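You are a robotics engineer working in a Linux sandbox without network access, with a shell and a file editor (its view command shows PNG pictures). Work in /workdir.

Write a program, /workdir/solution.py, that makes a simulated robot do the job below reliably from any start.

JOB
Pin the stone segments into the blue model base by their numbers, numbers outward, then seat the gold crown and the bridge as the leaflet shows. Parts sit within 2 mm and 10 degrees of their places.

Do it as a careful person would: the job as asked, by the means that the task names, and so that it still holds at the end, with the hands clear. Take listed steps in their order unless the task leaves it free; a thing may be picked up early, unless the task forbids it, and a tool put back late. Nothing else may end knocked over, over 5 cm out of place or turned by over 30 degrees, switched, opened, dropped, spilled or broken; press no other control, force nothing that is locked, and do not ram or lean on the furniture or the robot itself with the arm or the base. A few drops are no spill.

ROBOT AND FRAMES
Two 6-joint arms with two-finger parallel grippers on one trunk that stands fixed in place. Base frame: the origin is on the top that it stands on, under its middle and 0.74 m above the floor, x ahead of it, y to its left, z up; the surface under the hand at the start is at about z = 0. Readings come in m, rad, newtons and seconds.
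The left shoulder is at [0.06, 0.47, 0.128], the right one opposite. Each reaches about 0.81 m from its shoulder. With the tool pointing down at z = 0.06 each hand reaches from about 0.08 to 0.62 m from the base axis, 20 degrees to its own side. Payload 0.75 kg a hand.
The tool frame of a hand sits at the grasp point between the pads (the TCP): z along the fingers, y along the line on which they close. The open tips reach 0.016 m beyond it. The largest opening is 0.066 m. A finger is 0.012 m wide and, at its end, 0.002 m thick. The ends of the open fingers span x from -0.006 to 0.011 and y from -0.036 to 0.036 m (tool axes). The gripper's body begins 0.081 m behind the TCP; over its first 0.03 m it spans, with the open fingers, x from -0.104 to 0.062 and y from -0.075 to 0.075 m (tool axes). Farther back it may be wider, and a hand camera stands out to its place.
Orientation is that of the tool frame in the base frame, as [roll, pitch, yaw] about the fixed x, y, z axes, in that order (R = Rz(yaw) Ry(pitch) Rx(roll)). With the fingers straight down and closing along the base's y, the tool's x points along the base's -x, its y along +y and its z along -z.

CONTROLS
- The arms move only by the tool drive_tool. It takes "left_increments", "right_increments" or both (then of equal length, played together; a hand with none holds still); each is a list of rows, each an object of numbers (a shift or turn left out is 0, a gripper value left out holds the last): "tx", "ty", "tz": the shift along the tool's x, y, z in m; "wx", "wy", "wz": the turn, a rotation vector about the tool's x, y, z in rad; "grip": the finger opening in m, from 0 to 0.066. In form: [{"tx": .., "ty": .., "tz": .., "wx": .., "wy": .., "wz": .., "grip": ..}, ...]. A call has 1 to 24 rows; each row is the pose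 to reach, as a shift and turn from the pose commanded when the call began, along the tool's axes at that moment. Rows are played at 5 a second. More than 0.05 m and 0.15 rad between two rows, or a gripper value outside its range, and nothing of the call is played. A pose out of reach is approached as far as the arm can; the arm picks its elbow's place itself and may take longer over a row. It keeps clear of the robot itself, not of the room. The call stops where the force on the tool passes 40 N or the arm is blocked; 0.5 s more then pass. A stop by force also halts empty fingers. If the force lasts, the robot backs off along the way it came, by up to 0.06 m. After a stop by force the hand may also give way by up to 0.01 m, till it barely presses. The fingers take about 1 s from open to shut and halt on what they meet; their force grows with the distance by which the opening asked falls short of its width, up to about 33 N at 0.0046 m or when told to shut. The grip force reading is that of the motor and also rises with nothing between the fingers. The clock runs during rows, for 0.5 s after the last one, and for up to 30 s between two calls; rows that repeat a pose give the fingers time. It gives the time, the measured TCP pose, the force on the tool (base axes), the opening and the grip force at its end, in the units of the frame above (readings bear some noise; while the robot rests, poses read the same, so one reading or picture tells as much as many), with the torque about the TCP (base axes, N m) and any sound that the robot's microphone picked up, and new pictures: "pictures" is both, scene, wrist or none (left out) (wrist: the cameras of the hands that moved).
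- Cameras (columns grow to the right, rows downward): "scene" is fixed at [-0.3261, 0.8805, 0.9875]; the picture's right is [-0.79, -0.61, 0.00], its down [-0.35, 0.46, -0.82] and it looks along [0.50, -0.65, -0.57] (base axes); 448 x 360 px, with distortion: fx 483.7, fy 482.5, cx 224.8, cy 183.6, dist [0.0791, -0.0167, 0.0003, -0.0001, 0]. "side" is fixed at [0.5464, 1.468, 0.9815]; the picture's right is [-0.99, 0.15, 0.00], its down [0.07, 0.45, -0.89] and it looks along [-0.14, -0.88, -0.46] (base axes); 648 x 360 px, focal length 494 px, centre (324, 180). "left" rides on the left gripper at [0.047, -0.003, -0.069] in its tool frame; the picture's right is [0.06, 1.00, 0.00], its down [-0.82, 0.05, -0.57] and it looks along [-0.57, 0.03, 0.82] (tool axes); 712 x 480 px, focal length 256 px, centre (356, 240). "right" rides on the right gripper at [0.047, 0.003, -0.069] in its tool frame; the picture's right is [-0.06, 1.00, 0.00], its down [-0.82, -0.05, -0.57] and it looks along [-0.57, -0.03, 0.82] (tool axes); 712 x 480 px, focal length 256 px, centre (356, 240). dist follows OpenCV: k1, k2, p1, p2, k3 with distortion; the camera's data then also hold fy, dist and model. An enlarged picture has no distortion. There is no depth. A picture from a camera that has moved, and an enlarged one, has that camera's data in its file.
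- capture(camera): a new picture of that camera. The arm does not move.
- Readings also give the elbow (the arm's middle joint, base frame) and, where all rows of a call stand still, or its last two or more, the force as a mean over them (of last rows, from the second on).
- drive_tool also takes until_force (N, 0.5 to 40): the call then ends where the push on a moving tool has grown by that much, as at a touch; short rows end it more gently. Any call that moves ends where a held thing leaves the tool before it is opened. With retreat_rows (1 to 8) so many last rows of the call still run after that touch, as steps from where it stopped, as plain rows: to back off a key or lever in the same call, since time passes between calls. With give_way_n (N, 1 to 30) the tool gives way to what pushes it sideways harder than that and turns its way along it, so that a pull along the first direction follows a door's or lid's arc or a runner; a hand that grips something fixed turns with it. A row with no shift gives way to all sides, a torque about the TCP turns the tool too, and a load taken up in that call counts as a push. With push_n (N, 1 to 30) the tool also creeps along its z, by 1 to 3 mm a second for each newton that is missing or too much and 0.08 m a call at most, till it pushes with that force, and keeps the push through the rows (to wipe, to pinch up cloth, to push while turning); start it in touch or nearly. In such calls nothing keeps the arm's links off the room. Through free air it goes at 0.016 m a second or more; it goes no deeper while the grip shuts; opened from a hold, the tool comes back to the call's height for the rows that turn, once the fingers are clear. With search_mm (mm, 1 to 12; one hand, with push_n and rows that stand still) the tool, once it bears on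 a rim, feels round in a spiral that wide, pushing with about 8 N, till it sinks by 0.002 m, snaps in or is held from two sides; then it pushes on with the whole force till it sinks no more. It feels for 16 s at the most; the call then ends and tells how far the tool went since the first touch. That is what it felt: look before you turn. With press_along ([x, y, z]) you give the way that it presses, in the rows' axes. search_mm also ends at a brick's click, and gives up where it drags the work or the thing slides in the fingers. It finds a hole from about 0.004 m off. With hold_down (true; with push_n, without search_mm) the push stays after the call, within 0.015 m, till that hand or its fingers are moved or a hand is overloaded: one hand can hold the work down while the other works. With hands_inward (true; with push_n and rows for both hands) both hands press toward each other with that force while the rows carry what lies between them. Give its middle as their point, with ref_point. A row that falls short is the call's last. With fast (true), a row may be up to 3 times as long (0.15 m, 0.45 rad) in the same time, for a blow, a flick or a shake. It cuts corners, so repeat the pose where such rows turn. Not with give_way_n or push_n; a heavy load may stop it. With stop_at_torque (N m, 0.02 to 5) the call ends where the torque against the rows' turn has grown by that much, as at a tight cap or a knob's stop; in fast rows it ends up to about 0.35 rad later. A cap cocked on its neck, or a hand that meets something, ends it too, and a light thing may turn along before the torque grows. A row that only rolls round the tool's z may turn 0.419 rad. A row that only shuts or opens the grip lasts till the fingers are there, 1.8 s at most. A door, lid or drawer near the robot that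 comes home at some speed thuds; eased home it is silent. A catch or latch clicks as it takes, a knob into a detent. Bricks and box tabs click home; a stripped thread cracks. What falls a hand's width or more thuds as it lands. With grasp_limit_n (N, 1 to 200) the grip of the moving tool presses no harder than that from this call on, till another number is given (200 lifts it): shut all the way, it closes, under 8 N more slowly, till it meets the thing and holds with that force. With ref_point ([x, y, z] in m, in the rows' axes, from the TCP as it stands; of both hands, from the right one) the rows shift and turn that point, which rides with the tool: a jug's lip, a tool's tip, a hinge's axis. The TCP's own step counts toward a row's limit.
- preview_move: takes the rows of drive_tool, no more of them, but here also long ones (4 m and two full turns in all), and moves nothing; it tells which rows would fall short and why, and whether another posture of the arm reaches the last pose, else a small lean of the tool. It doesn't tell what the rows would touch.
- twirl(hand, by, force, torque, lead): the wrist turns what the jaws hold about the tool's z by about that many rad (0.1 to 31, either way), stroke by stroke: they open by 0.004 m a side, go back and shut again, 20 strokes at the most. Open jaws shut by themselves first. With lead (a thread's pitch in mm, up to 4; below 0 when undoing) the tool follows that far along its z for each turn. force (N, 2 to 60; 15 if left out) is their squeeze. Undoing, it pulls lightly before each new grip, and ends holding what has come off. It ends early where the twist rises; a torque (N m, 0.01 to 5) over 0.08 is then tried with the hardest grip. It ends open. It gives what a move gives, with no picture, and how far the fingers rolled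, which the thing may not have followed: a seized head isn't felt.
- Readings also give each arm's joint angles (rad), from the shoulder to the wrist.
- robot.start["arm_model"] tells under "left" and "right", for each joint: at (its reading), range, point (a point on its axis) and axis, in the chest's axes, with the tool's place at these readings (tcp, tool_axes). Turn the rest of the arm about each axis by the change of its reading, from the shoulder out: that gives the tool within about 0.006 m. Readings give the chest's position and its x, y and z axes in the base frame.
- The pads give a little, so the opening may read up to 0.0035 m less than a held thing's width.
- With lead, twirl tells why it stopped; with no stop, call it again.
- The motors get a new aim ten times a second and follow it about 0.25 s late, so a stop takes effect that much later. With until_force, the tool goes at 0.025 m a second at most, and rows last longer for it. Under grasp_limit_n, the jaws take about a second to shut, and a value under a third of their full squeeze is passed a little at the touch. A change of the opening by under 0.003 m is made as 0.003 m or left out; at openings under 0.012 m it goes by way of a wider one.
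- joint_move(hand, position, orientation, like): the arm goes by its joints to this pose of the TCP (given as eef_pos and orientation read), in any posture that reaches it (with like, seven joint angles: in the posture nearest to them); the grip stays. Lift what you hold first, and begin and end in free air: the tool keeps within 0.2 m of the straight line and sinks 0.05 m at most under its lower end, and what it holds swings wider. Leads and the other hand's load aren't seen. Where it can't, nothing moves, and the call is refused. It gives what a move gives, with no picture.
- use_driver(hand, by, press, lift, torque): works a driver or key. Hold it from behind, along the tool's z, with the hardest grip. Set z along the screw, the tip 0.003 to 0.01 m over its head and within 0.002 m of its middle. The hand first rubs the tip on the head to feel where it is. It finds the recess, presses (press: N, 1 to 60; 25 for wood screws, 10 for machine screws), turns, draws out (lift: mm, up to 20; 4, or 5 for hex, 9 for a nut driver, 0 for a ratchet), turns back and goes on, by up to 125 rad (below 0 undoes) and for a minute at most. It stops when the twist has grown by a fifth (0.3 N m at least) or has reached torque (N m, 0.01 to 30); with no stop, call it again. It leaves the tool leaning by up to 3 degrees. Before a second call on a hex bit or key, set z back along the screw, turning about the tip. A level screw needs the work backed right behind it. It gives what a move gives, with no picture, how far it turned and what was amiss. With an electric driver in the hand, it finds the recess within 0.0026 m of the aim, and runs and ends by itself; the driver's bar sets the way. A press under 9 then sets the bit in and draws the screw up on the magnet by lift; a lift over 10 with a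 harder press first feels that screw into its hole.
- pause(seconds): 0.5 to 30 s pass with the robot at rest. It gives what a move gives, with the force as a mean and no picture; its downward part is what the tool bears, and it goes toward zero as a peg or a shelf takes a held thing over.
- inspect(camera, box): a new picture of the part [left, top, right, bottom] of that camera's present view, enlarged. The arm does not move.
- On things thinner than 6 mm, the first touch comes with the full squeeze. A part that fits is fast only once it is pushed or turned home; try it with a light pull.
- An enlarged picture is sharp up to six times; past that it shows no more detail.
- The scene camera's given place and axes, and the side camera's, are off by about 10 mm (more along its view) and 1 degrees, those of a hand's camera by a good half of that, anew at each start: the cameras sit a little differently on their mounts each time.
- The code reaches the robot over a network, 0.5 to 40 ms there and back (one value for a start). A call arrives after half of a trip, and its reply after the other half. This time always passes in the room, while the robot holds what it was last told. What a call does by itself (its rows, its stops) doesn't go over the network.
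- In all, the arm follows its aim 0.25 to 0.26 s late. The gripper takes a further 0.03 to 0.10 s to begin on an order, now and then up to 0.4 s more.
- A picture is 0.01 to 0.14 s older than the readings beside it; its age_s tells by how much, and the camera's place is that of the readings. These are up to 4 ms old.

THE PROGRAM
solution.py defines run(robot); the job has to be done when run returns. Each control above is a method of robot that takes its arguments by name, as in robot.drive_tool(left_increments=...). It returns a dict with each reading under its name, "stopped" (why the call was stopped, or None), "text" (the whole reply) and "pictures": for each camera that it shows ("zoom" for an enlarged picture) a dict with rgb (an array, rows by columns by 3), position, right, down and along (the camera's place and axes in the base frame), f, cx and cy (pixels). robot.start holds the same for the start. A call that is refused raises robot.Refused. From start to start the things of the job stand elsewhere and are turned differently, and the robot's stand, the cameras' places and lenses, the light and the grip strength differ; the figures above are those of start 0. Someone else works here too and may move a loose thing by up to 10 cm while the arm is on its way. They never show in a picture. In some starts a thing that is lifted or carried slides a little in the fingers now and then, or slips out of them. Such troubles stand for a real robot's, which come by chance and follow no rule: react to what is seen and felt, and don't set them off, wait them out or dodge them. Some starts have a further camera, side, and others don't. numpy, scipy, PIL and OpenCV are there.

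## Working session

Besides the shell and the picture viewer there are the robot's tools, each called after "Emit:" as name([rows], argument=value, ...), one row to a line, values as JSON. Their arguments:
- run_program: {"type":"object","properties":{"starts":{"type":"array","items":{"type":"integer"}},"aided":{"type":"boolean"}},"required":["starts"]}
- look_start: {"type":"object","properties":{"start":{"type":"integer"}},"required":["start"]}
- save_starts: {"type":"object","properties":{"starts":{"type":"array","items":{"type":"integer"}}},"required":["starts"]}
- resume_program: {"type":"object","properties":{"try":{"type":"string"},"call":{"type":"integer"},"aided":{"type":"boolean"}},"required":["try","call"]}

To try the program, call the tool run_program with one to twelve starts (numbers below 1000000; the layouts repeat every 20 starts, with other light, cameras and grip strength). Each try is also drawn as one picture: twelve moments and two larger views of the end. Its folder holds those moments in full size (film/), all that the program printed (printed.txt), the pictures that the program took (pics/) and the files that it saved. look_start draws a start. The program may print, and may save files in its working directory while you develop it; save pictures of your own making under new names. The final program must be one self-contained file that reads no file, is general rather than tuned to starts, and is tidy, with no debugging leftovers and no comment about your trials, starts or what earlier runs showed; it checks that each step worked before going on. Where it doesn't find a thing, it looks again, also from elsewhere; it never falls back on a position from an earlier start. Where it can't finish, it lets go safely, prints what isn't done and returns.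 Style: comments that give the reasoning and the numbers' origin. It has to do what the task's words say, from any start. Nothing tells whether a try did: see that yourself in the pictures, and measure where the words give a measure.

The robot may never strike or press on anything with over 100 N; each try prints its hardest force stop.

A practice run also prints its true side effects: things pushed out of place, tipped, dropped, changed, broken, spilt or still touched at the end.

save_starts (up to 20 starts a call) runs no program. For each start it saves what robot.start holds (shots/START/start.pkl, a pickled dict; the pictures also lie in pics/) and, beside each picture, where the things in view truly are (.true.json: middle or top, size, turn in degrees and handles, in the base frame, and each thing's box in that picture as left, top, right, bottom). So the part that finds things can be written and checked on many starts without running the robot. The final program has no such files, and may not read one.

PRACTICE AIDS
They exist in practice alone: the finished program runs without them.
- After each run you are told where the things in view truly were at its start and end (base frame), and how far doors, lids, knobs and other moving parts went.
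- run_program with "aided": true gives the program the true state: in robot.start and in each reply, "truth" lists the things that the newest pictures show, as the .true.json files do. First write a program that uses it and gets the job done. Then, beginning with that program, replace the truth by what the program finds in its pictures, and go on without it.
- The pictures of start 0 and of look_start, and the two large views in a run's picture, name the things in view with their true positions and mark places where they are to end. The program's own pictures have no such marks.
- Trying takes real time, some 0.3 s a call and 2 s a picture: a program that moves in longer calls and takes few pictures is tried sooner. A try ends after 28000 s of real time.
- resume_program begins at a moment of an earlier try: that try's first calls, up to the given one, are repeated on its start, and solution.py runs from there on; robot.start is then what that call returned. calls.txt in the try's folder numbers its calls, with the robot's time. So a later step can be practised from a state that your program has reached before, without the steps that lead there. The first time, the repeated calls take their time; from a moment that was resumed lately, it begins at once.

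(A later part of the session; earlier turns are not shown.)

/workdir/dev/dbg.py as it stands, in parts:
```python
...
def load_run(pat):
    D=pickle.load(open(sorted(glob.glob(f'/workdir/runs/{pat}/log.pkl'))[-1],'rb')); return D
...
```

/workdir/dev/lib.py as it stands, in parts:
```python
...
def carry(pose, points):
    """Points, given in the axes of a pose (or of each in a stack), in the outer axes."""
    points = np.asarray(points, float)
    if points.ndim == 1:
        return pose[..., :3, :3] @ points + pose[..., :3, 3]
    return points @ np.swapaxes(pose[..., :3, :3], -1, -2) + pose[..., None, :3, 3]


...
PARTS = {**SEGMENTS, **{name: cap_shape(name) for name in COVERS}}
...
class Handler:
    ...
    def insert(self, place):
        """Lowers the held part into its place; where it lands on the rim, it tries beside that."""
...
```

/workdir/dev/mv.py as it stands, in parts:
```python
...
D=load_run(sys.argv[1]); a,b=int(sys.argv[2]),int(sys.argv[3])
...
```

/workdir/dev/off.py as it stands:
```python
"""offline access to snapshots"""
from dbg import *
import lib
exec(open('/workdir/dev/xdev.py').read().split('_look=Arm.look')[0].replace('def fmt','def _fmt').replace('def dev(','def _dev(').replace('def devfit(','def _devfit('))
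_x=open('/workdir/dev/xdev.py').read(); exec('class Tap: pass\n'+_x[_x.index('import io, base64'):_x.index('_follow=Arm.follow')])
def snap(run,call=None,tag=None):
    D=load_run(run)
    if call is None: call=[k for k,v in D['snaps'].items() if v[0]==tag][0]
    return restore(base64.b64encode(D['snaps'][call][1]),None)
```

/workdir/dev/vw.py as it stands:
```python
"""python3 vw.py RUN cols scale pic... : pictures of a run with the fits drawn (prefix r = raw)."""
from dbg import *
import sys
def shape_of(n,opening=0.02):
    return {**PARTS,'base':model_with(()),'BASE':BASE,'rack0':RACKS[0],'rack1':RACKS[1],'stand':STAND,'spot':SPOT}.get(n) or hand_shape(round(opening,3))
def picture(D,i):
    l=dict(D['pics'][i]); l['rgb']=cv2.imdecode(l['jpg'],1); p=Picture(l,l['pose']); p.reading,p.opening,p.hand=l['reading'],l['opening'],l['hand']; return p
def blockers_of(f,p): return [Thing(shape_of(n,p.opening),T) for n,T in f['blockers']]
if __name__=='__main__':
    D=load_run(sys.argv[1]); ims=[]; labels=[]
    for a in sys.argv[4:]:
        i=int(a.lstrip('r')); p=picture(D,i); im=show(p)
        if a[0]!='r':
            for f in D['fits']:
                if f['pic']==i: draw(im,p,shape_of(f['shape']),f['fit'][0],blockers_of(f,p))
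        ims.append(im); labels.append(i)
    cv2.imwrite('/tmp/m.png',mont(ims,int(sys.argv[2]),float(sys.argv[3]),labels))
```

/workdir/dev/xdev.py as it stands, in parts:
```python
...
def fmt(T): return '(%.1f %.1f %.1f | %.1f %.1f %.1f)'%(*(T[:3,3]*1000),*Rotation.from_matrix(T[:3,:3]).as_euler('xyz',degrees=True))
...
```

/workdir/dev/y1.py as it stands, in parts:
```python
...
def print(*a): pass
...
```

Emit:
run_program(starts=[20,21,22,23,24,25,26,27,28,30,32,34], aided=true)

```text
start 20: the program ran to its end; ended at 944 s after 732 calls; force stops 0; side effects: none; picture: runs/029_start20/film.png
truly, at the start (base frame, m): blue model base middle [0.337, -0.216, 0.015], turned 28.0 degrees; molar segment middle [0.186, -0.31, 0.004], turned 135.0 degrees; crown die middle [0.149, -0.121, 0.005], turned -75.0 degrees; three-tooth segment middle [0.143, 0.006, 0.018], turned -173.0 degrees; left incisor segment middle [0.226, -0.14, 0.018], turned 178.0 degrees; right incisor segment middle [0.224, -0.262, 0.018], turned -103.0 degrees; canine segment middle [0.359, -0.405, 0.018], turned -76.0 degrees; premolar die middle [0.282, 0.071, 0.003], turned -34.0 degrees; gap segment middle [0.412, -0.336, 0.005], turned 123.0 degrees; bridge die middle [0.226, 0.036, 0.005], turned 141.0 degrees; gold crown middle [0.366, 0.021, 0.026], turned -91.0 degrees; porcelain bridge middle [0.365, -0.029, 0.026], turned -91.0 degrees; incisal pin middle [0.44, 0.512, 0.049], turned -90.0 degrees; green upper model middle [0.343, 0.505, 0.014], turned -90.0 degrees; die rack middle [0.269, -0.395, 0.009], turned -90.0 degrees; post rack middle [0.439, 0.56, 0.012], turned -90.0 degrees
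truly, at the end (base frame, m): blue model base middle [0.337, -0.216, 0.015], turned 28.0 degrees; molar segment middle [0.306, -0.215, 0.036], turned -58.0 degrees; crown die middle [0.312, -0.223, 0.035], turned -52.0 degrees; three-tooth segment middle [0.324, -0.234, 0.037], turned -35.0 degrees; left incisor segment middle [0.34, -0.239, 0.037], turned 6.0 degrees; right incisor segment middle [0.353, -0.232, 0.037], turned 48.0 degrees; canine segment middle [0.359, -0.219, 0.037], turned 85.0 degrees; premolar die middle [0.358, -0.208, 0.035], turned 98.0 degrees; gap segment middle [0.357, -0.199, 0.032], turned 107.0 degrees; bridge die middle [0.353, -0.19, 0.035], turned 113.0 degrees; gold crown middle [0.312, -0.223, 0.05], turned -52.0 degrees; porcelain bridge middle [0.356, -0.199, 0.05], turned 107.0 degrees; incisal pin middle [0.44, 0.512, 0.049], turned -90.0 degrees; die rack middle [0.267, -0.396, 0.009], turned -88.0 degrees; green upper model middle [0.343, 0.505, 0.014], turned -90.0 degrees; post rack middle [0.439, 0.56, 0.012], turned -90.0 degrees
11 checked; 0 troubles

start 21: the program ran to its end; ended at 1019 s after 800 calls; force stops 1, the hardest at 52 N; side effects: none; picture: runs/029_start21/film.png
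truly, at the start (base frame, m): blue model base middle [0.31, -0.181, 0.015], turned -90.0 degrees; molar segment middle [0.186, -0.358, 0.004], turned -98.0 degrees; crown die middle [0.377, -0.39, 0.005], turned -29.0 degrees; three-tooth segment middle [0.129, -0.013, 0.018], turned -119.0 degrees; left incisor segment middle [0.214, -0.184, 0.018], turned -83.0 degrees; right incisor segment middle [0.159, -0.252, 0.018], turned -80.0 degrees; canine segment middle [0.197, -0.458, 0.018], turned 8.0 degrees; premolar die middle [0.312, -0.09, 0.003], turned -8.0 degrees; gap segment middle [0.189, -0.305, 0.005], turned -70.0 degrees; bridge die middle [0.199, -0.045, 0.005], turned 159.0 degrees; gold crown middle [0.364, -0.024, 0.026], turned -81.0 degrees; porcelain bridge middle [0.373, -0.072, 0.026], turned -81.0 degrees; incisal pin middle [0.44, 0.512, 0.049], turned -90.0 degrees; green upper model middle [0.343, 0.505, 0.014], turned -90.0 degrees; post rack middle [0.439, 0.56, 0.012], turned -90.0 degrees; articulator frame middle [0.307, 0.375, 0.011], turned -90.0 degrees
truly, at the end (base frame, m): blue model base middle [0.31, -0.181, 0.015], turned -90.0 degrees; molar segment middle [0.326, -0.155, 0.036], turned -176.0 degrees; crown die middle [0.316, -0.156, 0.035], turned -169.0 degrees; three-tooth segment middle [0.3, -0.162, 0.037], turned -150.0 degrees; left incisor segment middle [0.288, -0.174, 0.037], turned -113.0 degrees; right incisor segment middle [0.288, -0.188, 0.037], turned -72.0 degrees; canine segment middle [0.296, -0.199, 0.037], turned -33.0 degrees; premolar die middle [0.307, -0.204, 0.035], turned -20.0 degrees; gap segment middle [0.315, -0.206, 0.032], turned -12.0 degrees; bridge die middle [0.325, -0.208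, 0.035], turned -5.0 degrees; gold crown middle [0.316, -0.156, 0.05], turned -169.0 degrees; porcelain bridge middle [0.316, -0.206, 0.05], turned -11.0 degrees; incisal pin middle [0.44, 0.512, 0.049], turned -90.0 degrees; green upper model middle [0.343, 0.505, 0.014], turned -90.0 degrees; die rack middle [0.269, -0.395, 0.009], turned -89.0 degrees; post rack middle [0.439, 0.56, 0.012], turned -90.0 degrees
11 checked; 1 troubles

start 22: the program ran to its end; ended at 1063 s after 796 calls; force stops 0; side effects: none; picture: runs/029_start22/film.png
truly, at the start (base frame, m): blue model base middle [0.317, -0.273, 0.015], turned -98.0 degrees; molar segment middle [0.197, -0.326, 0.004], turned 171.0 degrees; crown die middle [0.342, -0.399, 0.005], turned 41.0 degrees; three-tooth segment middle [0.292, -0.011, 0.011], turned -63.0 degrees; left incisor segment middle [0.205, -0.291, 0.018], turned -55.0 degrees; right incisor segment middle [0.138, -0.275, 0.018], turned -175.0 degrees; canine segment middle [0.39, -0.398, 0.018], turned -146.0 degrees; premolar die middle [0.085, -0.111, 0.003], turned 60.0 degrees; gap segment middle [0.081, -0.34, 0.005], turned 79.0 degrees; bridge die middle [0.224, -0.206, 0.005], turned 164.0 degrees; gold crown middle [0.338, -0.033, 0.026], turned -79.0 degrees; porcelain bridge middle [0.348, -0.081, 0.026], turned -79.0 degrees; incisal pin middle [0.44, 0.462, 0.049], turned -90.0 degrees; green upper model middle [0.343, 0.455, 0.014], turned -90.0 degrees; post rack middle [0.439, 0.51, 0.012], turned -90.0 degrees; white mounting plate middle [0.349, 0.55, 0.015], turned -90.0 degrees
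truly, at the end (base frame, m): blue model base middle [0.317, -0.273, 0.015], turned -98.0 degrees; molar segment middle [0.336, -0.249, 0.036], turned 175.0 degrees; crown die middle [0.326, -0.249, 0.035], turned -178.0 degrees; three-tooth segment middle [0.31, -0.252, 0.037], turned -157.0 degrees; left incisor segment middle [0.297, -0.262, 0.037], turned -119.0 degrees; right incisor segment middle [0.294, -0.277, 0.037], turned -78.0 degrees; canine segment middle [0.301, -0.288, 0.037], turned -41.0 degrees; premolar die middle [0.311, -0.295, 0.035], turned -27.0 degrees; gap segment middle [0.319, -0.299, 0.032], turned -19.0 degrees; bridge die middle [0.329, -0.301, 0.035], turned -12.0 degrees; gold crown middle [0.326, -0.249, 0.05], turned 3.0 degrees; porcelain bridge middle [0.32, -0.299, 0.05], turned -19.0 degrees; incisal pin middle [0.44, 0.462, 0.049], turned -90.0 degrees; green upper model middle [0.343, 0.455, 0.014], turned -90.0 degrees; post rack middle [0.439, 0.51, 0.012], turned -90.0 degrees; white mounting plate middle [0.349, 0.55, 0.015], turned -90.0 degrees
11 checked; 0 troubles

start 23: the program ran to its end; ended at 1194 s after 942 calls; force stops 0; side effects: none; picture: runs/029_start23/film.png
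truly, at the start (base frame, m): blue model base middle [0.352, -0.197, 0.015], turned 164.0 degrees; molar segment middle [0.231, -0.299, 0.024], turned -86.0 degrees; crown die middle [0.205, -0.179, 0.005], turned -35.0 degrees; three-tooth segment middle [0.252, -0.088, 0.018], turned 140.0 degrees; left incisor segment middle [0.066, -0.119, 0.007], turned -52.0 degrees; right incisor segment middle [0.424, -0.306, 0.018], turned 119.0 degrees; canine segment middle [0.172, -0.304, 0.018], turned -22.0 degrees; premolar die middle [0.446, -0.012, 0.003], turned -3.0 degrees; gap segment middle [0.397, -0.421, 0.005], turned 138.0 degrees; bridge die middle [0.164, -0.189, 0.005], turned -53.0 degrees; porcelain bridge middle [0.359, -0.033, 0.026], turned -86.0 degrees; incisal pin middle [0.44, 0.512, 0.049], turned -90.0 degrees; green upper model middle [0.343, 0.505, 0.014], turned -90.0 degrees; post rack middle [0.439, 0.56, 0.012], turned -90.0 degrees; articulator frame middle [0.307, 0.375, 0.011], turned -90.0 degrees; leaflet middle [0.608, 0.375, 0.133], turned -90.0 degrees
truly, at the end (base frame, m): blue model base middle [0.352, -0.197, 0.015], turned 164.0 degrees; molar segment middle [0.373, -0.22, 0.036], turned 74.0 degrees; crown die middle [0.375, -0.21, 0.035], turned 84.0 degrees; three-tooth segment middle [0.374, -0.194, 0.037], turned 105.0 degrees; left incisor segment middle [0.366, -0.179, 0.037], turned 141.0 degrees; right incisor segment middle [0.352, -0.174, 0.037], turned -177.0 degrees; canine segment middle [0.339, -0.179, 0.037], turned -143.0 degrees; premolar die middle [0.331, -0.188, 0.035], turned -126.0 degrees; gap segment middle [0.327, -0.195, 0.032], turned -118.0 degrees; bridge die middle [0.323, -0.204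, 0.035], turned -110.0 degrees; gold crown middle [0.375, -0.21, 0.05], turned -95.0 degrees; porcelain bridge middle [0.327, -0.197, 0.05], turned -117.0 degrees; die rack middle [0.23, -0.335, 0.009], turned -84.0 degrees; incisal pin middle [0.44, 0.512, 0.049], turned -90.0 degrees; green upper model middle [0.343, 0.505, 0.014], turned -90.0 degrees; post rack middle [0.439, 0.56, 0.012], turned -90.0 degrees
11 checked; 0 troubles

start 24: the program ran to its end; ended at 1001 s after 760 calls; force stops 0; side effects: none; picture: runs/029_start24/film.png
truly, at the start (base frame, m): blue model base middle [0.278, -0.217, 0.015], turned -96.0 degrees; molar segment middle [0.146, -0.235, 0.004], turned -152.0 degrees; crown die middle [0.152, -0.336, 0.005], turned -94.0 degrees; three-tooth segment middle [0.145, -0.022, 0.018], turned 87.0 degrees; left incisor segment middle [0.17, -0.177, 0.018], turned 61.0 degrees; right incisor segment middle [0.274, -0.342, 0.018], turned 174.0 degrees; canine segment middle [0.311, -0.392, 0.018], turned 115.0 degrees; premolar die middle [0.393, -0.126, 0.003], turned -68.0 degrees; gap segment middle [0.186, -0.385, 0.005], turned 90.0 degrees; bridge die middle [0.386, -0.18, 0.005], turned -80.0 degrees; gold crown middle [0.309, -0.017, 0.026], turned -90.0 degrees; porcelain bridge middle [0.31, -0.066, 0.026], turned -90.0 degrees; incisal pin middle [0.39, 0.512, 0.049], turned -90.0 degrees; leaflet middle [0.558, 0.375, 0.133], turned -90.0 degrees; die rack middle [0.219, -0.395, 0.009], turned -90.0 degrees; post rack middle [0.389, 0.56, 0.012], turned -90.0 degrees
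truly, at the end (base frame, m): blue model base middle [0.278, -0.217, 0.015], turned -96.0 degrees; molar segment middle [0.297, -0.193, 0.036], turned 178.0 degrees; crown die middle [0.287, -0.193, 0.035], turned -176.0 degrees; three-tooth segment middle [0.271, -0.197, 0.037], turned -159.0 degrees; left incisor segment middle [0.257, -0.207, 0.037], turned -118.0 degrees; right incisor segment middle [0.256, -0.222, 0.037], turned -78.0 degrees; canine segment middle [0.263, -0.233, 0.037], turned -40.0 degrees; premolar die middle [0.272, -0.24, 0.035], turned -26.0 degrees; gap segment middle [0.281, -0.243, 0.032], turned -18.0 degrees; bridge die middle [0.29, -0.246, 0.035], turned -11.0 degrees; gold crown middle [0.286, -0.193, 0.05], turned 4.0 degrees; porcelain bridge middle [0.282, -0.243, 0.05], turned -18.0 degrees; incisal pin middle [0.39, 0.512, 0.049], turned -90.0 degrees; die rack middle [0.218, -0.395, 0.009], turned -89.0 degrees; leaflet middle [0.546, -0.322, 0.133], turned -90.0 degrees; leaflet middle [0.558, 0.375, 0.133], turned -90.0 degrees
11 checked; 1 troubles

start 25: the program ran to its end; ended at 982 s after 779 calls; force stops 0; side effects: none; picture: runs/029_start25/film.png
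truly, at the start (base frame, m): blue model base middle [0.206, -0.202, 0.015], turned 97.0 degrees; molar segment middle [0.026, -0.278, 0.004], turned -58.0 degrees; crown die middle [0.351, -0.209, 0.005], turned 80.0 degrees; three-tooth segment middle [0.057, -0.082, 0.018], turned 123.0 degrees; left incisor segment middle [0.079, -0.127, 0.018], turned 172.0 degrees; right incisor segment middle [0.323, -0.319, 0.018], turned -18.0 degrees; canine segment middle [0.378, -0.332, 0.018], turned 178.0 degrees; premolar die middle [0.296, -0.244, 0.003], turned 4.0 degrees; gap segment middle [0.316, -0.4, 0.005], turned -67.0 degrees; bridge die middle [0.353, -0.262, 0.005], turned -161.0 degrees; gold crown middle [0.329, -0.044, 0.026], turned -75.0 degrees; porcelain bridge middle [0.342, -0.092, 0.026], turned -75.0 degrees; incisal pin middle [0.39, 0.512, 0.049], turned -90.0 degrees; leaflet middle [0.558, 0.375, 0.133], turned -90.0 degrees; post rack middle [0.389, 0.56, 0.012], turned -90.0 degrees; green upper model middle [0.293, 0.505, 0.014], turned -90.0 degrees
truly, at the end (base frame, m): blue model base middle [0.206, -0.202, 0.015], turned 97.0 degrees; molar segment middle [0.194, -0.23, 0.036], turned 11.0 degrees; crown die middle [0.204, -0.227, 0.035], turned 18.0 degrees; three-tooth segment middle [0.219, -0.22, 0.037], turned 33.0 degrees; left incisor segment middle [0.229, -0.207, 0.037], turned 75.0 degrees; right incisor segment middle [0.228, -0.192, 0.037], turned 116.0 degrees; canine segment middle [0.218, -0.183, 0.037], turned 153.0 degrees; premolar die middle [0.207, -0.179, 0.035], turned 167.0 degrees; gap segment middle [0.198, -0.177, 0.032], turned 176.0 degrees; bridge die middle [0.188, -0.177, 0.035], turned -177.0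 degrees; gold crown middle [0.204, -0.227, 0.05], turned -162.0 degrees; porcelain bridge middle [0.196, -0.177, 0.05], turned 176.0 degrees; incisal pin middle [0.39, 0.512, 0.049], turned -90.0 degrees; die rack middle [0.218, -0.395, 0.009], turned -90.0 degrees; leaflet middle [0.558, 0.375, 0.133], turned -90.0 degrees; post rack middle [0.389, 0.56, 0.012], turned -90.0 degrees
11 checked; 0 troubles

start 26: the program ran to its end; ended at 992 s after 737 calls; force stops 0; side effects: none; picture: runs/029_start26/film.png
truly, at the start (base frame, m): blue model base middle [0.321, -0.204, 0.015], turned -87.0 degrees; molar segment middle [0.392, -0.385, 0.004], turned 115.0 degrees; crown die middle [0.218, -0.26, 0.005], turned -140.0 degrees; three-tooth segment middle [0.162, -0.076, 0.018], turned -131.0 degrees; left incisor segment middle [0.129, -0.252, 0.018], turned -48.0 degrees; right incisor segment middle [0.105, -0.321, 0.018], turned 142.0 degrees; canine segment middle [0.441, -0.428, 0.018], turned 101.0 degrees; premolar die middle [0.381, -0.056, 0.003], turned 80.0 degrees; gap segment middle [0.333, -0.31, 0.005], turned -109.0 degrees; bridge die middle [0.347, -0.009, 0.005], turned -15.0 degrees; gold crown middle [0.439, -0.108, 0.026], turned -90.0 degrees; porcelain bridge middle [0.44, -0.158, 0.026], turned -90.0 degrees; die rack middle [0.269, -0.035, 0.009], turned -90.0 degrees; purple bite record middle [0.25, 0.14, 0.004], turned -90.0 degrees; die rack middle [0.269, -0.395, 0.009], turned -90.0 degrees; upper arm middle [0.376, 0.16, 0.008], turned -90.0 degrees
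truly, at the end (base frame, m): blue model base middle [0.321, -0.204, 0.015], turned -87.0 degrees; molar segment middle [0.335, -0.177, 0.036], turned -172.0 degrees; crown die middle [0.325, -0.179, 0.035], turned -166.0 degrees; three-tooth segment middle [0.31, -0.185, 0.037], turned -146.0 degrees; left incisor segment middle [0.299, -0.198, 0.037], turned -108.0 degrees; right incisor segment middle [0.299, -0.212, 0.037], turned -67.0 degrees; canine segment middle [0.309, -0.223, 0.037], turned -30.0 degrees; premolar die middle [0.319, -0.227, 0.035], turned -16.0 degrees; gap segment middle [0.328, -0.229, 0.032], turned -8.0 degrees; bridge die middle [0.338, -0.23, 0.035], turned -1.0 degrees; gold crown middle [0.326, -0.179, 0.05], turned 14.0 degrees; porcelain bridge middle [0.329, -0.229, 0.05], turned -8.0 degrees; die rack middle [0.268, -0.395, 0.009], turned -89.0 degrees; articulator frame middle [0.307, 0.375, 0.011], turned -90.0 degrees; green upper model middle [0.343, 0.505, 0.014], turned -90.0 degrees; crown stand middle [0.438, -0.136, 0.013], turned -91.0 degrees
11 checked; 0 troubles

start 27: the program ran to its end; ended at 1156 s after 918 calls; force stops 0; side effects: none; picture: runs/029_start27/film.png
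truly, at the start (base frame, m): blue model base middle [0.198, -0.199, 0.015], turned -13.0 degrees; molar segment middle [0.03, -0.309, 0.004], turned -71.0 degrees; crown die middle [0.301, -0.285, 0.005], turned -69.0 degrees; three-tooth segment middle [0.188, 0.1, 0.009], turned 50.0 degrees; left incisor segment middle [0.036, -0.192, 0.018], turned -7.0 degrees; right incisor segment middle [0.098, -0.216, 0.018], turned 168.0 degrees; canine segment middle [0.119, -0.34, 0.018], turned 40.0 degrees; premolar die middle [0.259, -0.001, 0.003], turned 90.0 degrees; gap segment middle [0.305, -0.351, 0.005], turned 133.0 degrees; bridge die middle [0.381, -0.111, 0.005], turned -178.0 degrees; gold crown middle [0.315, -0.053, 0.026], turned -95.0 degrees; porcelain bridge middle [0.311, -0.103, 0.026], turned -95.0 degrees; crown stand middle [0.313, -0.081, 0.013], turned -95.0 degrees; die rack middle [0.188, -0.026, 0.009], turned -98.0 degrees; die rack middle [0.219, -0.395, 0.009], turned -90.0 degrees; purple bite record middle [0.2, 0.14, 0.004], turned -90.0 degrees
truly, at the end (base frame, m): blue model base middle [0.198, -0.199, 0.015], turned -13.0 degrees; molar segment middle [0.176, -0.177, 0.036], turned -99.0 degrees; crown die middle [0.175, -0.188, 0.035], turned -93.0 degrees; three-tooth segment middle [0.177, -0.204, 0.037], turned -76.0 degrees; left incisor segment middle [0.186, -0.218, 0.037], turned -34.0 degrees; right incisor segment middle [0.2, -0.222, 0.037], turned 6.0 degrees; canine segment middle [0.213, -0.216, 0.037], turned 44.0 degrees; premolar die middle [0.22, -0.207, 0.035], turned 57.0 degrees; gap segment middle [0.224, -0.199, 0.032], turned 66.0 degrees; bridge die middle [0.227, -0.19, 0.035], turned 72.0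 degrees; gold crown middle [0.175, -0.187, 0.05], turned 87.0 degrees; porcelain bridge middle [0.224, -0.198, 0.05], turned 66.0 degrees; die rack middle [0.218, -0.396, 0.009], turned -89.0 degrees; leaflet middle [0.523, -0.241, 0.133], turned -96.0 degrees; articulator frame middle [0.257, 0.375, 0.011], turned -90.0 degrees; crown stand middle [0.313, -0.081, 0.013], turned -95.0 degrees
11 checked; 1 troubles

start 28: the program ran to its end; ended at 957 s after 746 calls; force stops 0; side effects: none; picture: runs/029_start28/film.png
truly, at the start (base frame, m): blue model base middle [0.21, -0.206, 0.015], turned 175.0 degrees; molar segment middle [0.081, -0.291, 0.004], turned 77.0 degrees; crown die middle [0.29, -0.357, 0.005], turned -9.0 degrees; three-tooth segment middle [0.266, -0.024, 0.018], turned 124.0 degrees; left incisor segment middle [0.169, -0.115, 0.018], turned -66.0 degrees; right incisor segment middle [0.219, -0.327, 0.025], turned -90.0 degrees; canine segment middle [0.278, -0.445, 0.018], turned 131.0 degrees; premolar die middle [0.328, 0.022, 0.003], turned -76.0 degrees; gap segment middle [0.297, -0.3, 0.005], turned 136.0 degrees; bridge die middle [0.14, -0.043, 0.005], turned 103.0 degrees; gold crown middle [0.374, -0.079, 0.026], turned -99.0 degrees; porcelain bridge middle [0.367, -0.128, 0.026], turned -99.0 degrees; incisal pin middle [0.39, 0.512, 0.049], turned -90.0 degrees; leaflet middle [0.558, 0.375, 0.133], turned -90.0 degrees; post rack middle [0.389, 0.56, 0.012], turned -90.0 degrees; green upper model middle [0.293, 0.505, 0.014], turned -90.0 degrees
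truly, at the end (base frame, m): blue model base middle [0.21, -0.206, 0.015], turned 175.0 degrees; molar segment middle [0.235, -0.224, 0.036], turned 89.0 degrees; crown die middle [0.234, -0.214, 0.035], turned 96.0 degrees; three-tooth segment middle [0.23, -0.198, 0.037], turned 113.0 degrees; left incisor segment middle [0.219, -0.186, 0.037], turned 154.0 degrees; right incisor segment middle [0.205, -0.184, 0.037], turned -165.0 degrees; canine segment middle [0.193, -0.192, 0.037], turned -129.0 degrees; premolar die middle [0.187, -0.201, 0.035], turned -114.0 degrees; gap segment middle [0.184, -0.21, 0.032], turned -106.0 degrees; bridge die middle [0.182, -0.22, 0.035], turned -99.0 degrees; gold crown middle [0.234, -0.214, 0.05], turned -84.0 degrees; porcelain bridge middle [0.184, -0.211, 0.05], turned -106.0 degrees; incisal pin middle [0.39, 0.512, 0.049], turned -90.0 degrees; die rack middle [0.219, -0.395, 0.009], turned -90.0 degrees; crown stand middle [0.37, -0.107, 0.013], turned -99.0 degrees; leaflet middle [0.541, -0.243, 0.133], turned -81.0 degrees
11 checked; 1 troubles

start 30: the program ran to its end; ended at 891 s after 693 calls; force stops 0; side effects: none; picture: runs/029_start30/film.png
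truly, at the start (base frame, m): blue model base middle [0.317, -0.189, 0.015], turned 87.0 degrees; molar segment middle [0.16, -0.291, 0.004], turned -72.0 degrees; crown die middle [0.391, -0.34, 0.005], turned 98.0 degrees; three-tooth segment middle [0.155, 0.062, 0.018], turned -123.0 degrees; left incisor segment middle [0.145, 0.004, 0.018], turned 37.0 degrees; right incisor segment middle [0.227, -0.252, 0.018], turned 56.0 degrees; canine segment middle [0.102, -0.306, 0.018], turned -50.0 degrees; premolar die middle [0.318, 0.035, 0.003], turned 77.0 degrees; gap segment middle [0.279, -0.39, 0.004], turned -109.0 degrees; bridge die middle [0.197, -0.204, 0.005], turned -160.0 degrees; gold crown middle [0.331, -0.015, 0.026], turned -84.0 degrees; porcelain bridge middle [0.336, -0.064, 0.026], turned -84.0 degrees; incisal pin middle [0.39, 0.512, 0.049], turned -90.0 degrees; leaflet middle [0.558, 0.375, 0.133], turned -90.0 degrees; post rack middle [0.389, 0.56, 0.012], turned -90.0 degrees; die rack middle [0.232, -0.4, 0.009], turned -86.0 degrees
truly, at the end (base frame, m): blue model base middle [0.317, -0.189, 0.015], turned 87.0 degrees; molar segment middle [0.299, -0.214, 0.036], turned 1.0 degrees; crown die middle [0.31, -0.213, 0.035], turned 7.0 degrees; three-tooth segment middle [0.325, -0.209, 0.037], turned 25.0 degrees; left incisor segment middle [0.338, -0.198, 0.037], turned 65.0 degrees; right incisor segment middle [0.339, -0.183, 0.037], turned 106.0 degrees; canine segment middle [0.331, -0.172, 0.037], turned 143.0 degrees; premolar die middle [0.321, -0.166, 0.035], turned 158.0 degrees; gap segment middle [0.313, -0.163, 0.032], turned 165.0 degrees; bridge die middle [0.303, -0.162, 0.035], turned 174.0 degrees;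 gold crown middle [0.309, -0.213, 0.05], turned 7.0 degrees; porcelain bridge middle [0.311, -0.163, 0.05], turned 166.0 degrees; incisal pin middle [0.39, 0.512, 0.049], turned -90.0 degrees; die rack middle [0.232, -0.401, 0.009], turned -86.0 degrees; leaflet middle [0.531, -0.211, 0.133], turned -89.0 degrees; leaflet middle [0.558, 0.375, 0.133], turned -90.0 degrees
11 checked; 0 troubles

start 32: the program ran to its end; ended at 1007 s after 777 calls; force stops 0; side effects: none; picture: runs/029_start32/film.png
truly, at the start (base frame, m): blue model base middle [0.249, -0.21, 0.015], turned -90.0 degrees; molar segment middle [0.286, -0.294, 0.004], turned -100.0 degrees; crown die middle [0.297, -0.383, 0.005], turned 111.0 degrees; three-tooth segment middle [0.085, 0.014, 0.018], turned 45.0 degrees; left incisor segment middle [0.022, -0.173, 0.018], turned 82.0 degrees; right incisor segment middle [0.15, -0.296, 0.018], turned 165.0 degrees; canine segment middle [0.28, -0.331, 0.018], turned 104.0 degrees; premolar die middle [0.464, -0.093, 0.003], turned -175.0 degrees; gap segment middle [0.099, -0.306, 0.005], turned -26.0 degrees; bridge die middle [0.35, -0.247, 0.005], turned 26.0 degrees; gold crown middle [0.314, 0.027, 0.026], turned -82.0 degrees; porcelain bridge middle [0.321, -0.022, 0.026], turned -82.0 degrees; incisal pin middle [0.39, 0.512, 0.049], turned -90.0 degrees; post rack middle [0.389, 0.56, 0.012], turned -90.0 degrees; green upper model middle [0.293, 0.505, 0.014], turned -90.0 degrees; leaflet middle [0.558, 0.375, 0.133], turned -90.0 degrees
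truly, at the end (base frame, m): blue model base middle [0.249, -0.21, 0.015], turned -90.0 degrees; molar segment middle [0.265, -0.183, 0.036], turned -176.0 degrees; crown die middle [0.255, -0.185, 0.035], turned -170.0 degrees; three-tooth segment middle [0.239, -0.19, 0.037], turned -153.0 degrees; left incisor segment middle [0.228, -0.202, 0.037], turned -112.0 degrees; right incisor segment middle [0.227, -0.217, 0.037], turned -71.0 degrees; canine segment middle [0.236, -0.228, 0.037], turned -34.0 degrees; premolar die middle [0.246, -0.233, 0.035], turned -20.0 degrees; gap segment middle [0.254, -0.235, 0.032], turned -11.0 degrees; bridge die middle [0.265, -0.237, 0.035], turned -4.0 degrees; gold crown middle [0.255, -0.185, 0.05], turned -169.0 degrees; porcelain bridge middle [0.256, -0.235, 0.05], turned -11.0 degrees; incisal pin middle [0.39, 0.512, 0.049], turned -90.0 degrees; post rack middle [0.389, 0.56, 0.012], turned -90.0 degrees; green upper model middle [0.293, 0.505, 0.014], turned -90.0 degrees; leaflet middle [0.558, 0.375, 0.133], turned -90.0 degrees
11 checked; 1 troubles

start 34: the program ran to its end; ended at 1066 s after 858 calls; force stops 0; side effects: none; picture: runs/029_start34/film.png
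truly, at the start (base frame, m): blue model base middle [0.261, -0.221, 0.015], turned 170.0 degrees; molar segment middle [0.077, -0.239, 0.004], turned -35.0 degrees; crown die middle [0.086, -0.331, 0.005], turned -168.0 degrees; three-tooth segment middle [0.127, -0.004, 0.018], turned -142.0 degrees; left incisor segment middle [0.37, -0.251, 0.018], turned -28.0 degrees; right incisor segment middle [0.22, -0.361, 0.008], turned -134.0 degrees; canine segment middle [0.187, -0.433, 0.018], turned 168.0 degrees; premolar die middle [0.42, -0.258, 0.003], turned 108.0 degrees; gap segment middle [0.203, -0.323, 0.005], turned -160.0 degrees; bridge die middle [0.297, 0.016, 0.005], turned 151.0 degrees; gold crown middle [0.382, -0.07, 0.026], turned -87.0 degrees; porcelain bridge middle [0.385, -0.119, 0.026], turned -87.0 degrees; die rack middle [0.219, -0.035, 0.009], turned -90.0 degrees; die rack middle [0.273, -0.405, 0.009], turned -94.0 degrees; crown stand middle [0.384, -0.098, 0.013], turned -87.0 degrees; upper arm middle [0.326, 0.16, 0.008], turned -90.0 degrees
truly, at the end (base frame, m): blue model base middle [0.261, -0.221, 0.015], turned 170.0 degrees; molar segment middle [0.284, -0.241, 0.036], turned 84.0 degrees; crown die middle [0.285, -0.231, 0.035], turned 91.0 degrees; three-tooth segment middle [0.282, -0.215, 0.037], turned 108.0 degrees; left incisor segment middle [0.273, -0.201, 0.037], turned 148.0 degrees; right incisor segment middle [0.258, -0.198, 0.037], turned -171.0 degrees; canine segment middle [0.246, -0.205, 0.037], turned -134.0 degrees; premolar die middle [0.239, -0.214, 0.035], turned -120.0 degrees; gap segment middle [0.235, -0.222, 0.032], turned -112.0 degrees; bridge die middle [0.232, -0.232, 0.035],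 turned -105.0 degrees; gold crown middle [0.285, -0.231, 0.05], turned 91.0 degrees; porcelain bridge middle [0.235, -0.224, 0.05], turned -111.0 degrees; die rack middle [0.274, -0.405, 0.009], turned -94.0 degrees; articulator frame middle [0.257, 0.375, 0.011], turned -90.0 degrees; crown stand middle [0.383, -0.098, 0.013], turned -87.0 degrees; brass thumb nut middle [0.324, 0.265, 0.007], turned 90.0 degrees
11 checked; 1 troubles
```

```bash
cd /workdir/dev; python3 sm.py 029 | sed -E 's/ \|/|/g' | cut -c1-700
```

```text
029_start20: S(2,1,10)|1@105 T4.6/103~2/1 B1.1/54 [145 p41 swung 0.97 (-2.9 0.1 0.1| -0.4 0.8 -0.5)] [145 p41 NOWAY slid in the fingers] B0.5/54|2@166 R5.2/47 B0.9/11 [215 p60 swung 0.98 (1.5 0.0 -0.2| -0.1 0.5 -0.1)]|3@230 B0.0/0|4@263 B0.9/11|5@299 B0.9/11|6@335 B0.8/0 sw|7@370 T10.9/103~2/0 R6.6/41 B1.9/11|8@463 T8.7/89 R5.3/47 B1.0/11|9@554 R5.5/47 B0.8/0|crown@623 B2.6/11|bridge@656 B0.8/0|final@695 END 728 935s
029_start21: S(2,1,10)|1@115 B2.2/42 [132 p35 T: stopped in row 3 (right] S(2,1,1)|1@157 R4.9/47~1/0 B0.5/0|2@219 R5.3/47 B0.9/11 [274 p75 swung 0.81 (-1.1 0.2 -3.5| -0.4 3.3 -0.2)] [274 p75 NOWAY slid in the fingers] B0.0/13 [279 p77 swung 0.89 (1.8 -0.2 3.7| 0.4 -1.7 -0.1)] [279 p77 NOWAY slid in the fingers] B0.0/12 [284 p79 swung 0.91 (1.4 0.0 -0.2| 0.3 1.9 -0.1)] swx3|3@311 B0.0/0 sw sw sw|4@345 B0.9/11|5@376 B1.3/0|6@409 B0.9/11|7@440 T11.6/78 R6.3/47~2/1 B1.9/11|8@536 R5.7/47 B1.0/11 sw|9@601 T8.3/77 R4.8/47x2~2/0 B0.8/0|crown@695 B2.0/0|bridge@727 B0.7/0x2|final@762 <p206 1 m0.93 (0.3 0.7 1.0|-0.2 0.1 0.3) 0.93> <p222 8 m0.99 (-0.1 0.8 1.2|-2.0 -0.1 0.3) 0.88> END 797 1013s
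029_start22: S(2,1,11)|1@126 pv2 T4.5/77 B1.1/55 [188 p48 swung 0.97 (-2.1 -0.0 -0.7| 0.9 -2.7 -0.1)]|2@195 R5.2/47 B0.9/11|3@256 T4.1/78 B0.9/48 sw sw sw [313 p82 swung 0.78 (-0.7 0.0 0.3| 0.2 5.2 -0.4)]|4@320 B0.9/11|5@351 B1.0/0|6@384 B0.9/11x2|7@420 T10.6/90 R6.4/41 B1.9/11|8@507 T13.1/90~1/1 R5.3/47 sw B1.0/11|9@604 T8.3/77~2/1 R4.9/47 B0.8/0|crown@691 B2.2/0 B2.8/1|bridge@725 B0.7/0|final@759 END 793 1056s
029_start23: S(2,1,10)|1@122 B0.5/0|2@159 R7.1/54 B0.9/11|3@226 B0.0/0|4@261 T10.4/115 R5.5/47~1/1 B1.0/11|5@355 B0.9/11|6@389 B1.1/25|7@421 T11.2/89~2/2 R6.6/41 B1.9/11 R4.9/12 B1.9/11 [540 p138 swung 0.87 (1.2 0.2 -2.6| -0.4 6.0 -0.7)] [540 p138 NOWAY slid in the fingers] B0.0/18 [545 p140 swung 0.87 (-1.9 -0.4 2.4| -0.9 -3.8 0.5)] [545 p140 NOWAY slid in the fingers] R4.9/14 B1.9/11 R4.9/12 [607 p156 swung 0.91 (-1.8 0.1 3.5| 0.0 14.5 -1.0)] [607 p156 NOWAY slid in the fingers] R5.3/30 B1.9/11|8@655 T8.7/89 R5.3/47x2 B1.0/11|9@752 R5.0/47x2 B0.8/0|crown@822 B2.1/0x2|bridge@871 B0.7/0|final@906 <p231 2 m0.97 (-0.1 0.8 1.0|0.2 -0.1 0.6) 0.9> END 939 1188s
029_start24: S(2,1,10) miss7|1@142 B1.1/55|2@174 R5.4/47 B1.1/11x2|3@238 B0.0/0|4@270 B1.4/25x2|5@304 B1.0/11 <p96 5 m0.79 (-0.3 -0.3 -0.4|1.3 -0.2 -0.5) 0.86>|6@335 B0.8/0|7@365 [365 p105 T: not been found] S(2,1,1)|7@387 T10.9/89 R6.9/41x2 B1.9/11|8@476 pv1 T11.3/115 R5.5/41 B1.0/11|9@567 T8.4/77 R4.9/47 B0.9/11|crown@657 B2.1/0|bridge@692 B0.7/0|final@724 <p197 2 m0.91 (0.2 0.8 1.0|0.4 0.2 0.4) 0.88> <p203 4 m0.79 (0.3 -0.2 0.1|-0.7 -0.2 0.5) 0.88> END 757 996s
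029_start25: S(2,1,10)|1@108 B1.2/54|2@144 pv3 R8.3/55x5 B1.3/11|3@229 B0.0/0x2|4@268 B0.9/11|5@301 B0.9/11|6@334 B0.8/0|7@369 pv9 T10.7/90 R6.8/41 B1.9/11|8@482 R8.1/48 [516 p125 swung 0.95 (0.3 0.0 -0.4| 1.2 -13.9 -1.6)] [516 p125 NOWAY slid in the fingers] T8.6/62 R5.3/41 [552 p131 swung 0.95 (-2.8 -0.1 -0.1| -0.5 -2.9 0.1)] [552 p131 NOWAY slid in the fingers] pv1 R5.4/45 [569 p137 swung 0.91 (-0.8 -0.0 0.4| 0.0 4.8 0.2)] B1.0/11|9@604 R5.1/41 B0.8/0x2|crown@677 B2.0/0|bridge@708 B0.7/0|final@742 END 775 971s
029_start26: S(2,1,10)|1@113 T4.5/77 B1.2/48 [154 p39 NOWAY slid in the fingers] B0.3/47|2@176 R5.2/47 B0.9/11|3@247 B0.0/0x2|4@285 B1.6/35|5@320 B1.1/34|6@355 B0.8/0|7@391 R7.4/47 B1.9/11|8@454 R5.3/47x2 B1.0/11x2|9@534 T8.4/90 R4.8/47x2 B0.8/0|crown@632 B2.0/0|bridge@667 B0.7/0 B3.6/1|final@698 <p175 1 m0.95 (0.1 0.7 1.0|-1.0 0.0 -0.1) 0.93> <p183 4 m0.76 (0.1 -0.2 -0.1|-0.5 -0.2 1.2) 0.89> END 734 986s
029_start27: S(2,1,10) pv5|1@120 pv8 T8.4/90~1/0 B1.3/47|2@193 pv3 T9.1/78 R5.6/41 B1.0/11|3@294 T11.2/103 [317 p68 T: something is no longer ] S(2,1,1)|3@342 T11.2/103 [368 p78 swung 0.87 (-0.7 -4.0 -4.8| 6.0 -0.3 -1.6)] [368 p78 NOWAY slid in the fingers] T8.9/96~1/5 R6.1/47 B0.0/0|4@445 B0.9/11|5@476 B0.9/11x2|6@511 B0.9/25|7@545 R8.0/41 B2.6/11|8@620 pv2 T9.3/89 R5.9/41 B1.5/11|9@718 T8.4/77 R5.0/41 [764 p170 swung 0.98 (-1.6 -0.0 -0.0| -0.4 -0.7 0.7)] B0.9/11|crown@807 B2.2/11|bridge@846 B0.7/0|final@882 <p206 2 m0.92 (-0.0 0.8 1.2|-1.2 0.5 -0.3) 0.92> END 916 1150s
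029_start28: S(2,1,10)|1@109 pv1 B1.5/41x2|2@147 R5.8/41~1/0 B0.9/11|3@212 B0.0/0|4@244 B0.9/11|5@278 B0.9/11|6@314 B0.9/11x2|7@350 T11.1/89~1/0 R7.1/41 B1.9/11|8@445 T9.7/89~1/0 R6.2/41 B1.6/0|9@531 pv2 T8.7/77 R5.3/41 B1.1/0|crown@620 B1.7/25 [626 p158 T: something is no longer ] S(2,1,1)|crown@646 B2.1/0|bridge@680 B0.7/0|final@710 <p186 2 m0.93 (0.1 0.4 1.1|-0.1 0.1 -0.0) 0.9> END 743 951s
029_start30: S(2,1,10) pv10|1@128 B1.2/55x2|2@164 T8.5/77~2/1 R5.2/47 B0.9/11|3@250 B0.0/0|4@287 B0.9/11|5@326 B0.9/11|6@357 R4.2/25 B0.8/0 sw|7@421 R6.9/41 B1.9/11|8@487 B1.4/48|9@520 R4.9/47x2 B0.9/11|crown@593 B2.1/0|bridge@626 B0.7/0|final@656 <p179 3 m0.80 (-0.0 -0.1 -0.3|-0.7 -0.3 0.5) 0.93> <p191 9 m0.95 (0.2 0.5 1.2|-1.9 0.6 0.2) 0.9> END 689 881s
029_start32: S(2,1,10) miss9|1@111 B1.6/41|2@147 T8.7/77 R5.2/41x2 B0.9/11|3@242 B0.0/0 <p71 3 m0.79 (-0.0 -0.0 -0.0|-0.7 -0.1 -0.3) 0.93>|4@278 B1.3/11|5@314 B1.4/41|6@348 B0.8/0|7@382 T21.0/90~2/0 R6.3/47 B2.2/11|8@473 R8.2/48 [495 p124 T: something is no longer ] S(1,1,1) miss8|8@520 R7.4/47x3 B1.4/0|9@575 pv3 T8.4/77 R5.0/41x2 B0.9/11|crown@672 B2.4/0|bridge@708 B0.7/0|final@740 <p196 4 m0.80 (-0.0 -0.3 0.1|-0.5 -0.3 1.2) 0.9> END 773 997s
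029_start34: S(2,2,10) pv5|1@116 B1.1/55|2@150 T8.8/115~1/1 R5.2/47 B0.9/11|3@238 B0.0/0|4@271 B0.9/11 <p82 4 m0.76 (-0.1 0.0 -0.4|2.2 -0.0 -0.3) 0.9>|5@303 pv3 T13.4/115 [325 p83 T: stopped in row 5 (right] S(2,2,1) pv5|5@355 R5.8/47 B0.9/11|6@419 R4.3/25 B0.9/11|7@479 T11.1/77 R6.7/41 B1.9/11|8@567 pv5 T8.7/89 R5.3/47 B1.0/11|9@667 R6.9/54 T8.3/54 R4.9/47~1/1 B0.8/0|crown@756 B2.0/0|bridge@788 B0.7/0x2|final@823 END 856 1061s
```

```bash
cd /workdir/dev; awk '$1>=115 && $1<=135' ../runs/029_start21/dev.txt | cut -c1-420; awk '$1>=303 && $1<=328' ../runs/029_start34/dev.txt | grep -v PREVIEW | cut -c1-420; cat mv.py
```

```text
 115  199s p34  view 3 [0.85 0.9 ] 1085 999 True
 115  199s p34 ['1', '2', '3', '4', '5', '6', '7', '8', '9', 'bridge', 'crown']
 115  199s p34 == 1
 115  199s p34 SNAP install 1
 117  199s p34  plan 1 cost 2.2 tilt 42 w 16 to base
 122  208s p35     fit 1 m0.95 n227 (-0.3 -0.5 -0.4 | -0.1 -2.5 -1.2)
 132  221s p35 STOP [0.34 0.34 2.25 0.26 1.43 0.27] [0.34 0.3  2.26 0.27 1.44 0.27] ["right joints allow a turn about the tool's z of: [2.793, -3.316]", 'stops so far: 1, the hardest at 52 N', 'stopped in row 3 (right hand): the force on the tool passed its limit at 52 N (the readings are from after the stop); the commanded pose is now the measured one']
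 132  221s p35 TROUBLE stopped in row 3 (right hand): the force on the tool passed its limit at 52 N (the readings are from after the stop); the commanded pose is now the measured one
 133  223s p35 SNAP trouble
 134  223s p35 AIM [-2. -0.  2.  4. -4. -3.] None
 303  418s p82     fit 4 m0.76 n172 (-0.1 0.0 -0.4 | 2.2 -0.0 -0.3)
 303  418s p82   check 4 m0.76 (-0.1 0.0 -0.4 | 2.2 -0.0 -0.3) 0.9
 303  418s p82 == 5
 303  418s p82 SNAP install 5
 316  418s p82  plan 5 cost 13.4 tilt 115 w 20 to table
 321  434s p83     fit 5 m0.91 n317 (0.6 -1.1 0.2 | 0.2 0.1 -0.5)
 324  438s p83  grip 16.8 of 19.6 18.1
 325  440s p83 STOP [ 0.09 -0.24  2.56  0.48  1.07  0.45] [ 0.09 -0.24  2.57  0.47  1.07  0.45] ["right joints allow a turn about the tool's z of: [2.618, -3.491]", 'stopped in row 5 (right hand): the held thing left the tool; the commanded pose is now the measured one']
 325  440s p83 TROUBLE stopped in row 5 (right hand): the held thing left the tool; the commanded pose is now the measured one
 327  443s p83 SNAP trouble
 328  444s p83 AIM [  0. -11. -10.   3.   1.  -0.] None
from dbg import *
import sys
D=load_run(sys.argv[1]); a,b=int(sys.argv[2]),int(sys.argv[3])
np.set_printoptions(precision=1,suppress=True,linewidth=220)
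tip=lambda q: carry(link_poses(q+D['offsets'])[3],FINGER_TIP)*1000
for m in D['moves']:
    if a<=m['call']<=b:
        g=m['path'][-1]
        print(m['call'],'step',tip(g)-tip(m['start']),'err',tip(m['end'])-tip(g),'z %.1f'%tip(m['end'])[2],'dq',(g-m['start'])*1000,'eq',(m['end']-g)*1000,'F',m['force'])
```

```bash
cd /workdir/dev; python3 mv.py 029_start21 120 134; sed -n 128,136p ../runs/029_start21/calls.txt | cut -c1-200; python3 vw.py 029_start21 2 0.7 35 r36; python3 - <<'E'
import sys; sys.path.insert(0,'/workdir/dev')
from off import *
J=snap('029_start21',call=117) if 0 else snap('029_start21',call=115)
print(fmt(J.scene.parts[1].pose)); D=load_run('029_start21')
for f in D['fits']:
    if f['pic']==35: print(fmt(f['fit'][0]), 'foot',carry(f['fit'][0],PARTS[1].corners)[:,2].min())
print(fmt(D['pics'][35]['hand']))
E
```

```text
121 step [  51.4 -354.4  -10.4] err [ 1.4 -0.7 -0.6] z 36.7 dq [-1219.1  -615.4  1301.2   689.4  -284.8 -1079. ] eq [ 0.3 -0.5 -2.4 -5.5 -3.3 -4.8] F [-0.7, -0.2, -0.6]
123 step [-1.5  1.9 -0. ] err [ 1.3 -0.3 -0.5] z 36.1 dq [  0.3  39.  -18.6  10.   32.   16.2] eq [-1.3  3.5 -3.9 -2.5  0.2 -1.7] F [1.6, 1.1, -1.0]
124 step [ -1.5  -1.5 -26.4] err [0.5 0.7 2.6] z 12.3 dq [ -3.8  75.4  17.    1.8 -86.5 -30.1] eq [ 3.4 -8.4 -2.8 -0.8  7.5  3.5] F [-7.1, -1.9, 13.6]
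125 step [-0.5 -0.7 -2.6] err [0.5 0.7 2.4] z 12.1 dq [-3.4  8.4  2.8  0.8 -7.5 -3.5] eq [ 3.9 -9.7 -1.6 -1.   5.6  4.1] F [-8.7, -2.1, 16.3]
126 step [-0.5 -0.7 -2.4] err [0.5 0.7 2.2] z 11.9 dq [-3.9  9.7  1.6  1.  -5.6 -4.1] eq [ 3.9 -9.1 -1.6 -1.   5.   3.9] F [-7.6, -2.1, 15.9]
127 step [-0.5 -0.7 -2.2] err [0.5 0.7 2.5] z 12.1 dq [-3.9  9.1  1.6  1.  -5.  -3.9] eq [  0.5 -10.5  -0.2   2.    4.4  -3.1] F [-10.9, -1.0, 17.0]
128 step [-0.5 -0.7 -2.5] err [0.5 0.5 2.2] z 11.9 dq [-0.5 10.5  0.2 -2.  -4.4  3.1] eq [ 2.4 -9.9 -0.6 -0.7  4.1 -1.5] F [-11.3, -1.0, 23.4]
129 step [-0.5 -0.5 -2.2] err [0.5 0.5 2.2] z 11.9 dq [-2.4  9.9  0.6  0.7 -4.1  1.5] eq [  1.3 -10.3  -0.1   0.4   3.6  -2.4] F [-10.4, -1.1, 26.0]
130 step [-0.5 -0.5 -2.2] err [0.5 0.6 2.1] z 11.8 dq [-1.3 10.3  0.1 -0.4 -3.6  2.4] eq [ 1.6 -9.9 -0.2  0.6  3.3 -2.3] F [-11.0, -1.8, 26.9]
131 step [-0.5 -0.6 -2.1] err [0.5 0.7 2.1] z 11.8 dq [-1.6  9.9  0.2 -0.6 -3.3  2.3] eq [ 1.9 -9.9 -0.3  0.8  3.3 -2.1] F [-12.3, -1.6, 32.2]
132 step [-0.5 -0.9 -5.7] err [0.6 1.7 4.8] z 10.9 dq [ -2.6  20.8   1.4  -0.8 -14.6  -2.1] eq [ -1.3 -24.    4.3   7.8   4.6  -3.2] F [-1.6, -1.1, 1.8]
133 step [ 0.2  1.5 30. ] err [-1.   0.4  2.3] z 43.2 dq [  4.5 -87.4 -15.5  -0.3  96.7  35.7] eq [ 8.4  0.  -5.3 -3.3 14.   6.8] F [-0.7, 0.1, -0.5]
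128 215.9 s drive_tool
129 217.3 s drive_tool
130 218.6 s drive_tool
131 219.9 s drive_tool
132 220.8 s drive_tool
133 222.6 s drive_tool
134 223.3 s joint_move
135 223.4 s preview_move
136 226.7 s drive_tool
(  182.2  -352.9    4.2 |   81.5  -87.3   91.5)
(  181.9  -352.4    3.9 |  119.2  -85.6   53.5) foot -0.001392975330178856
(  201.6  -353.9   44.3 | -176.3  -47.1  170.6)
```

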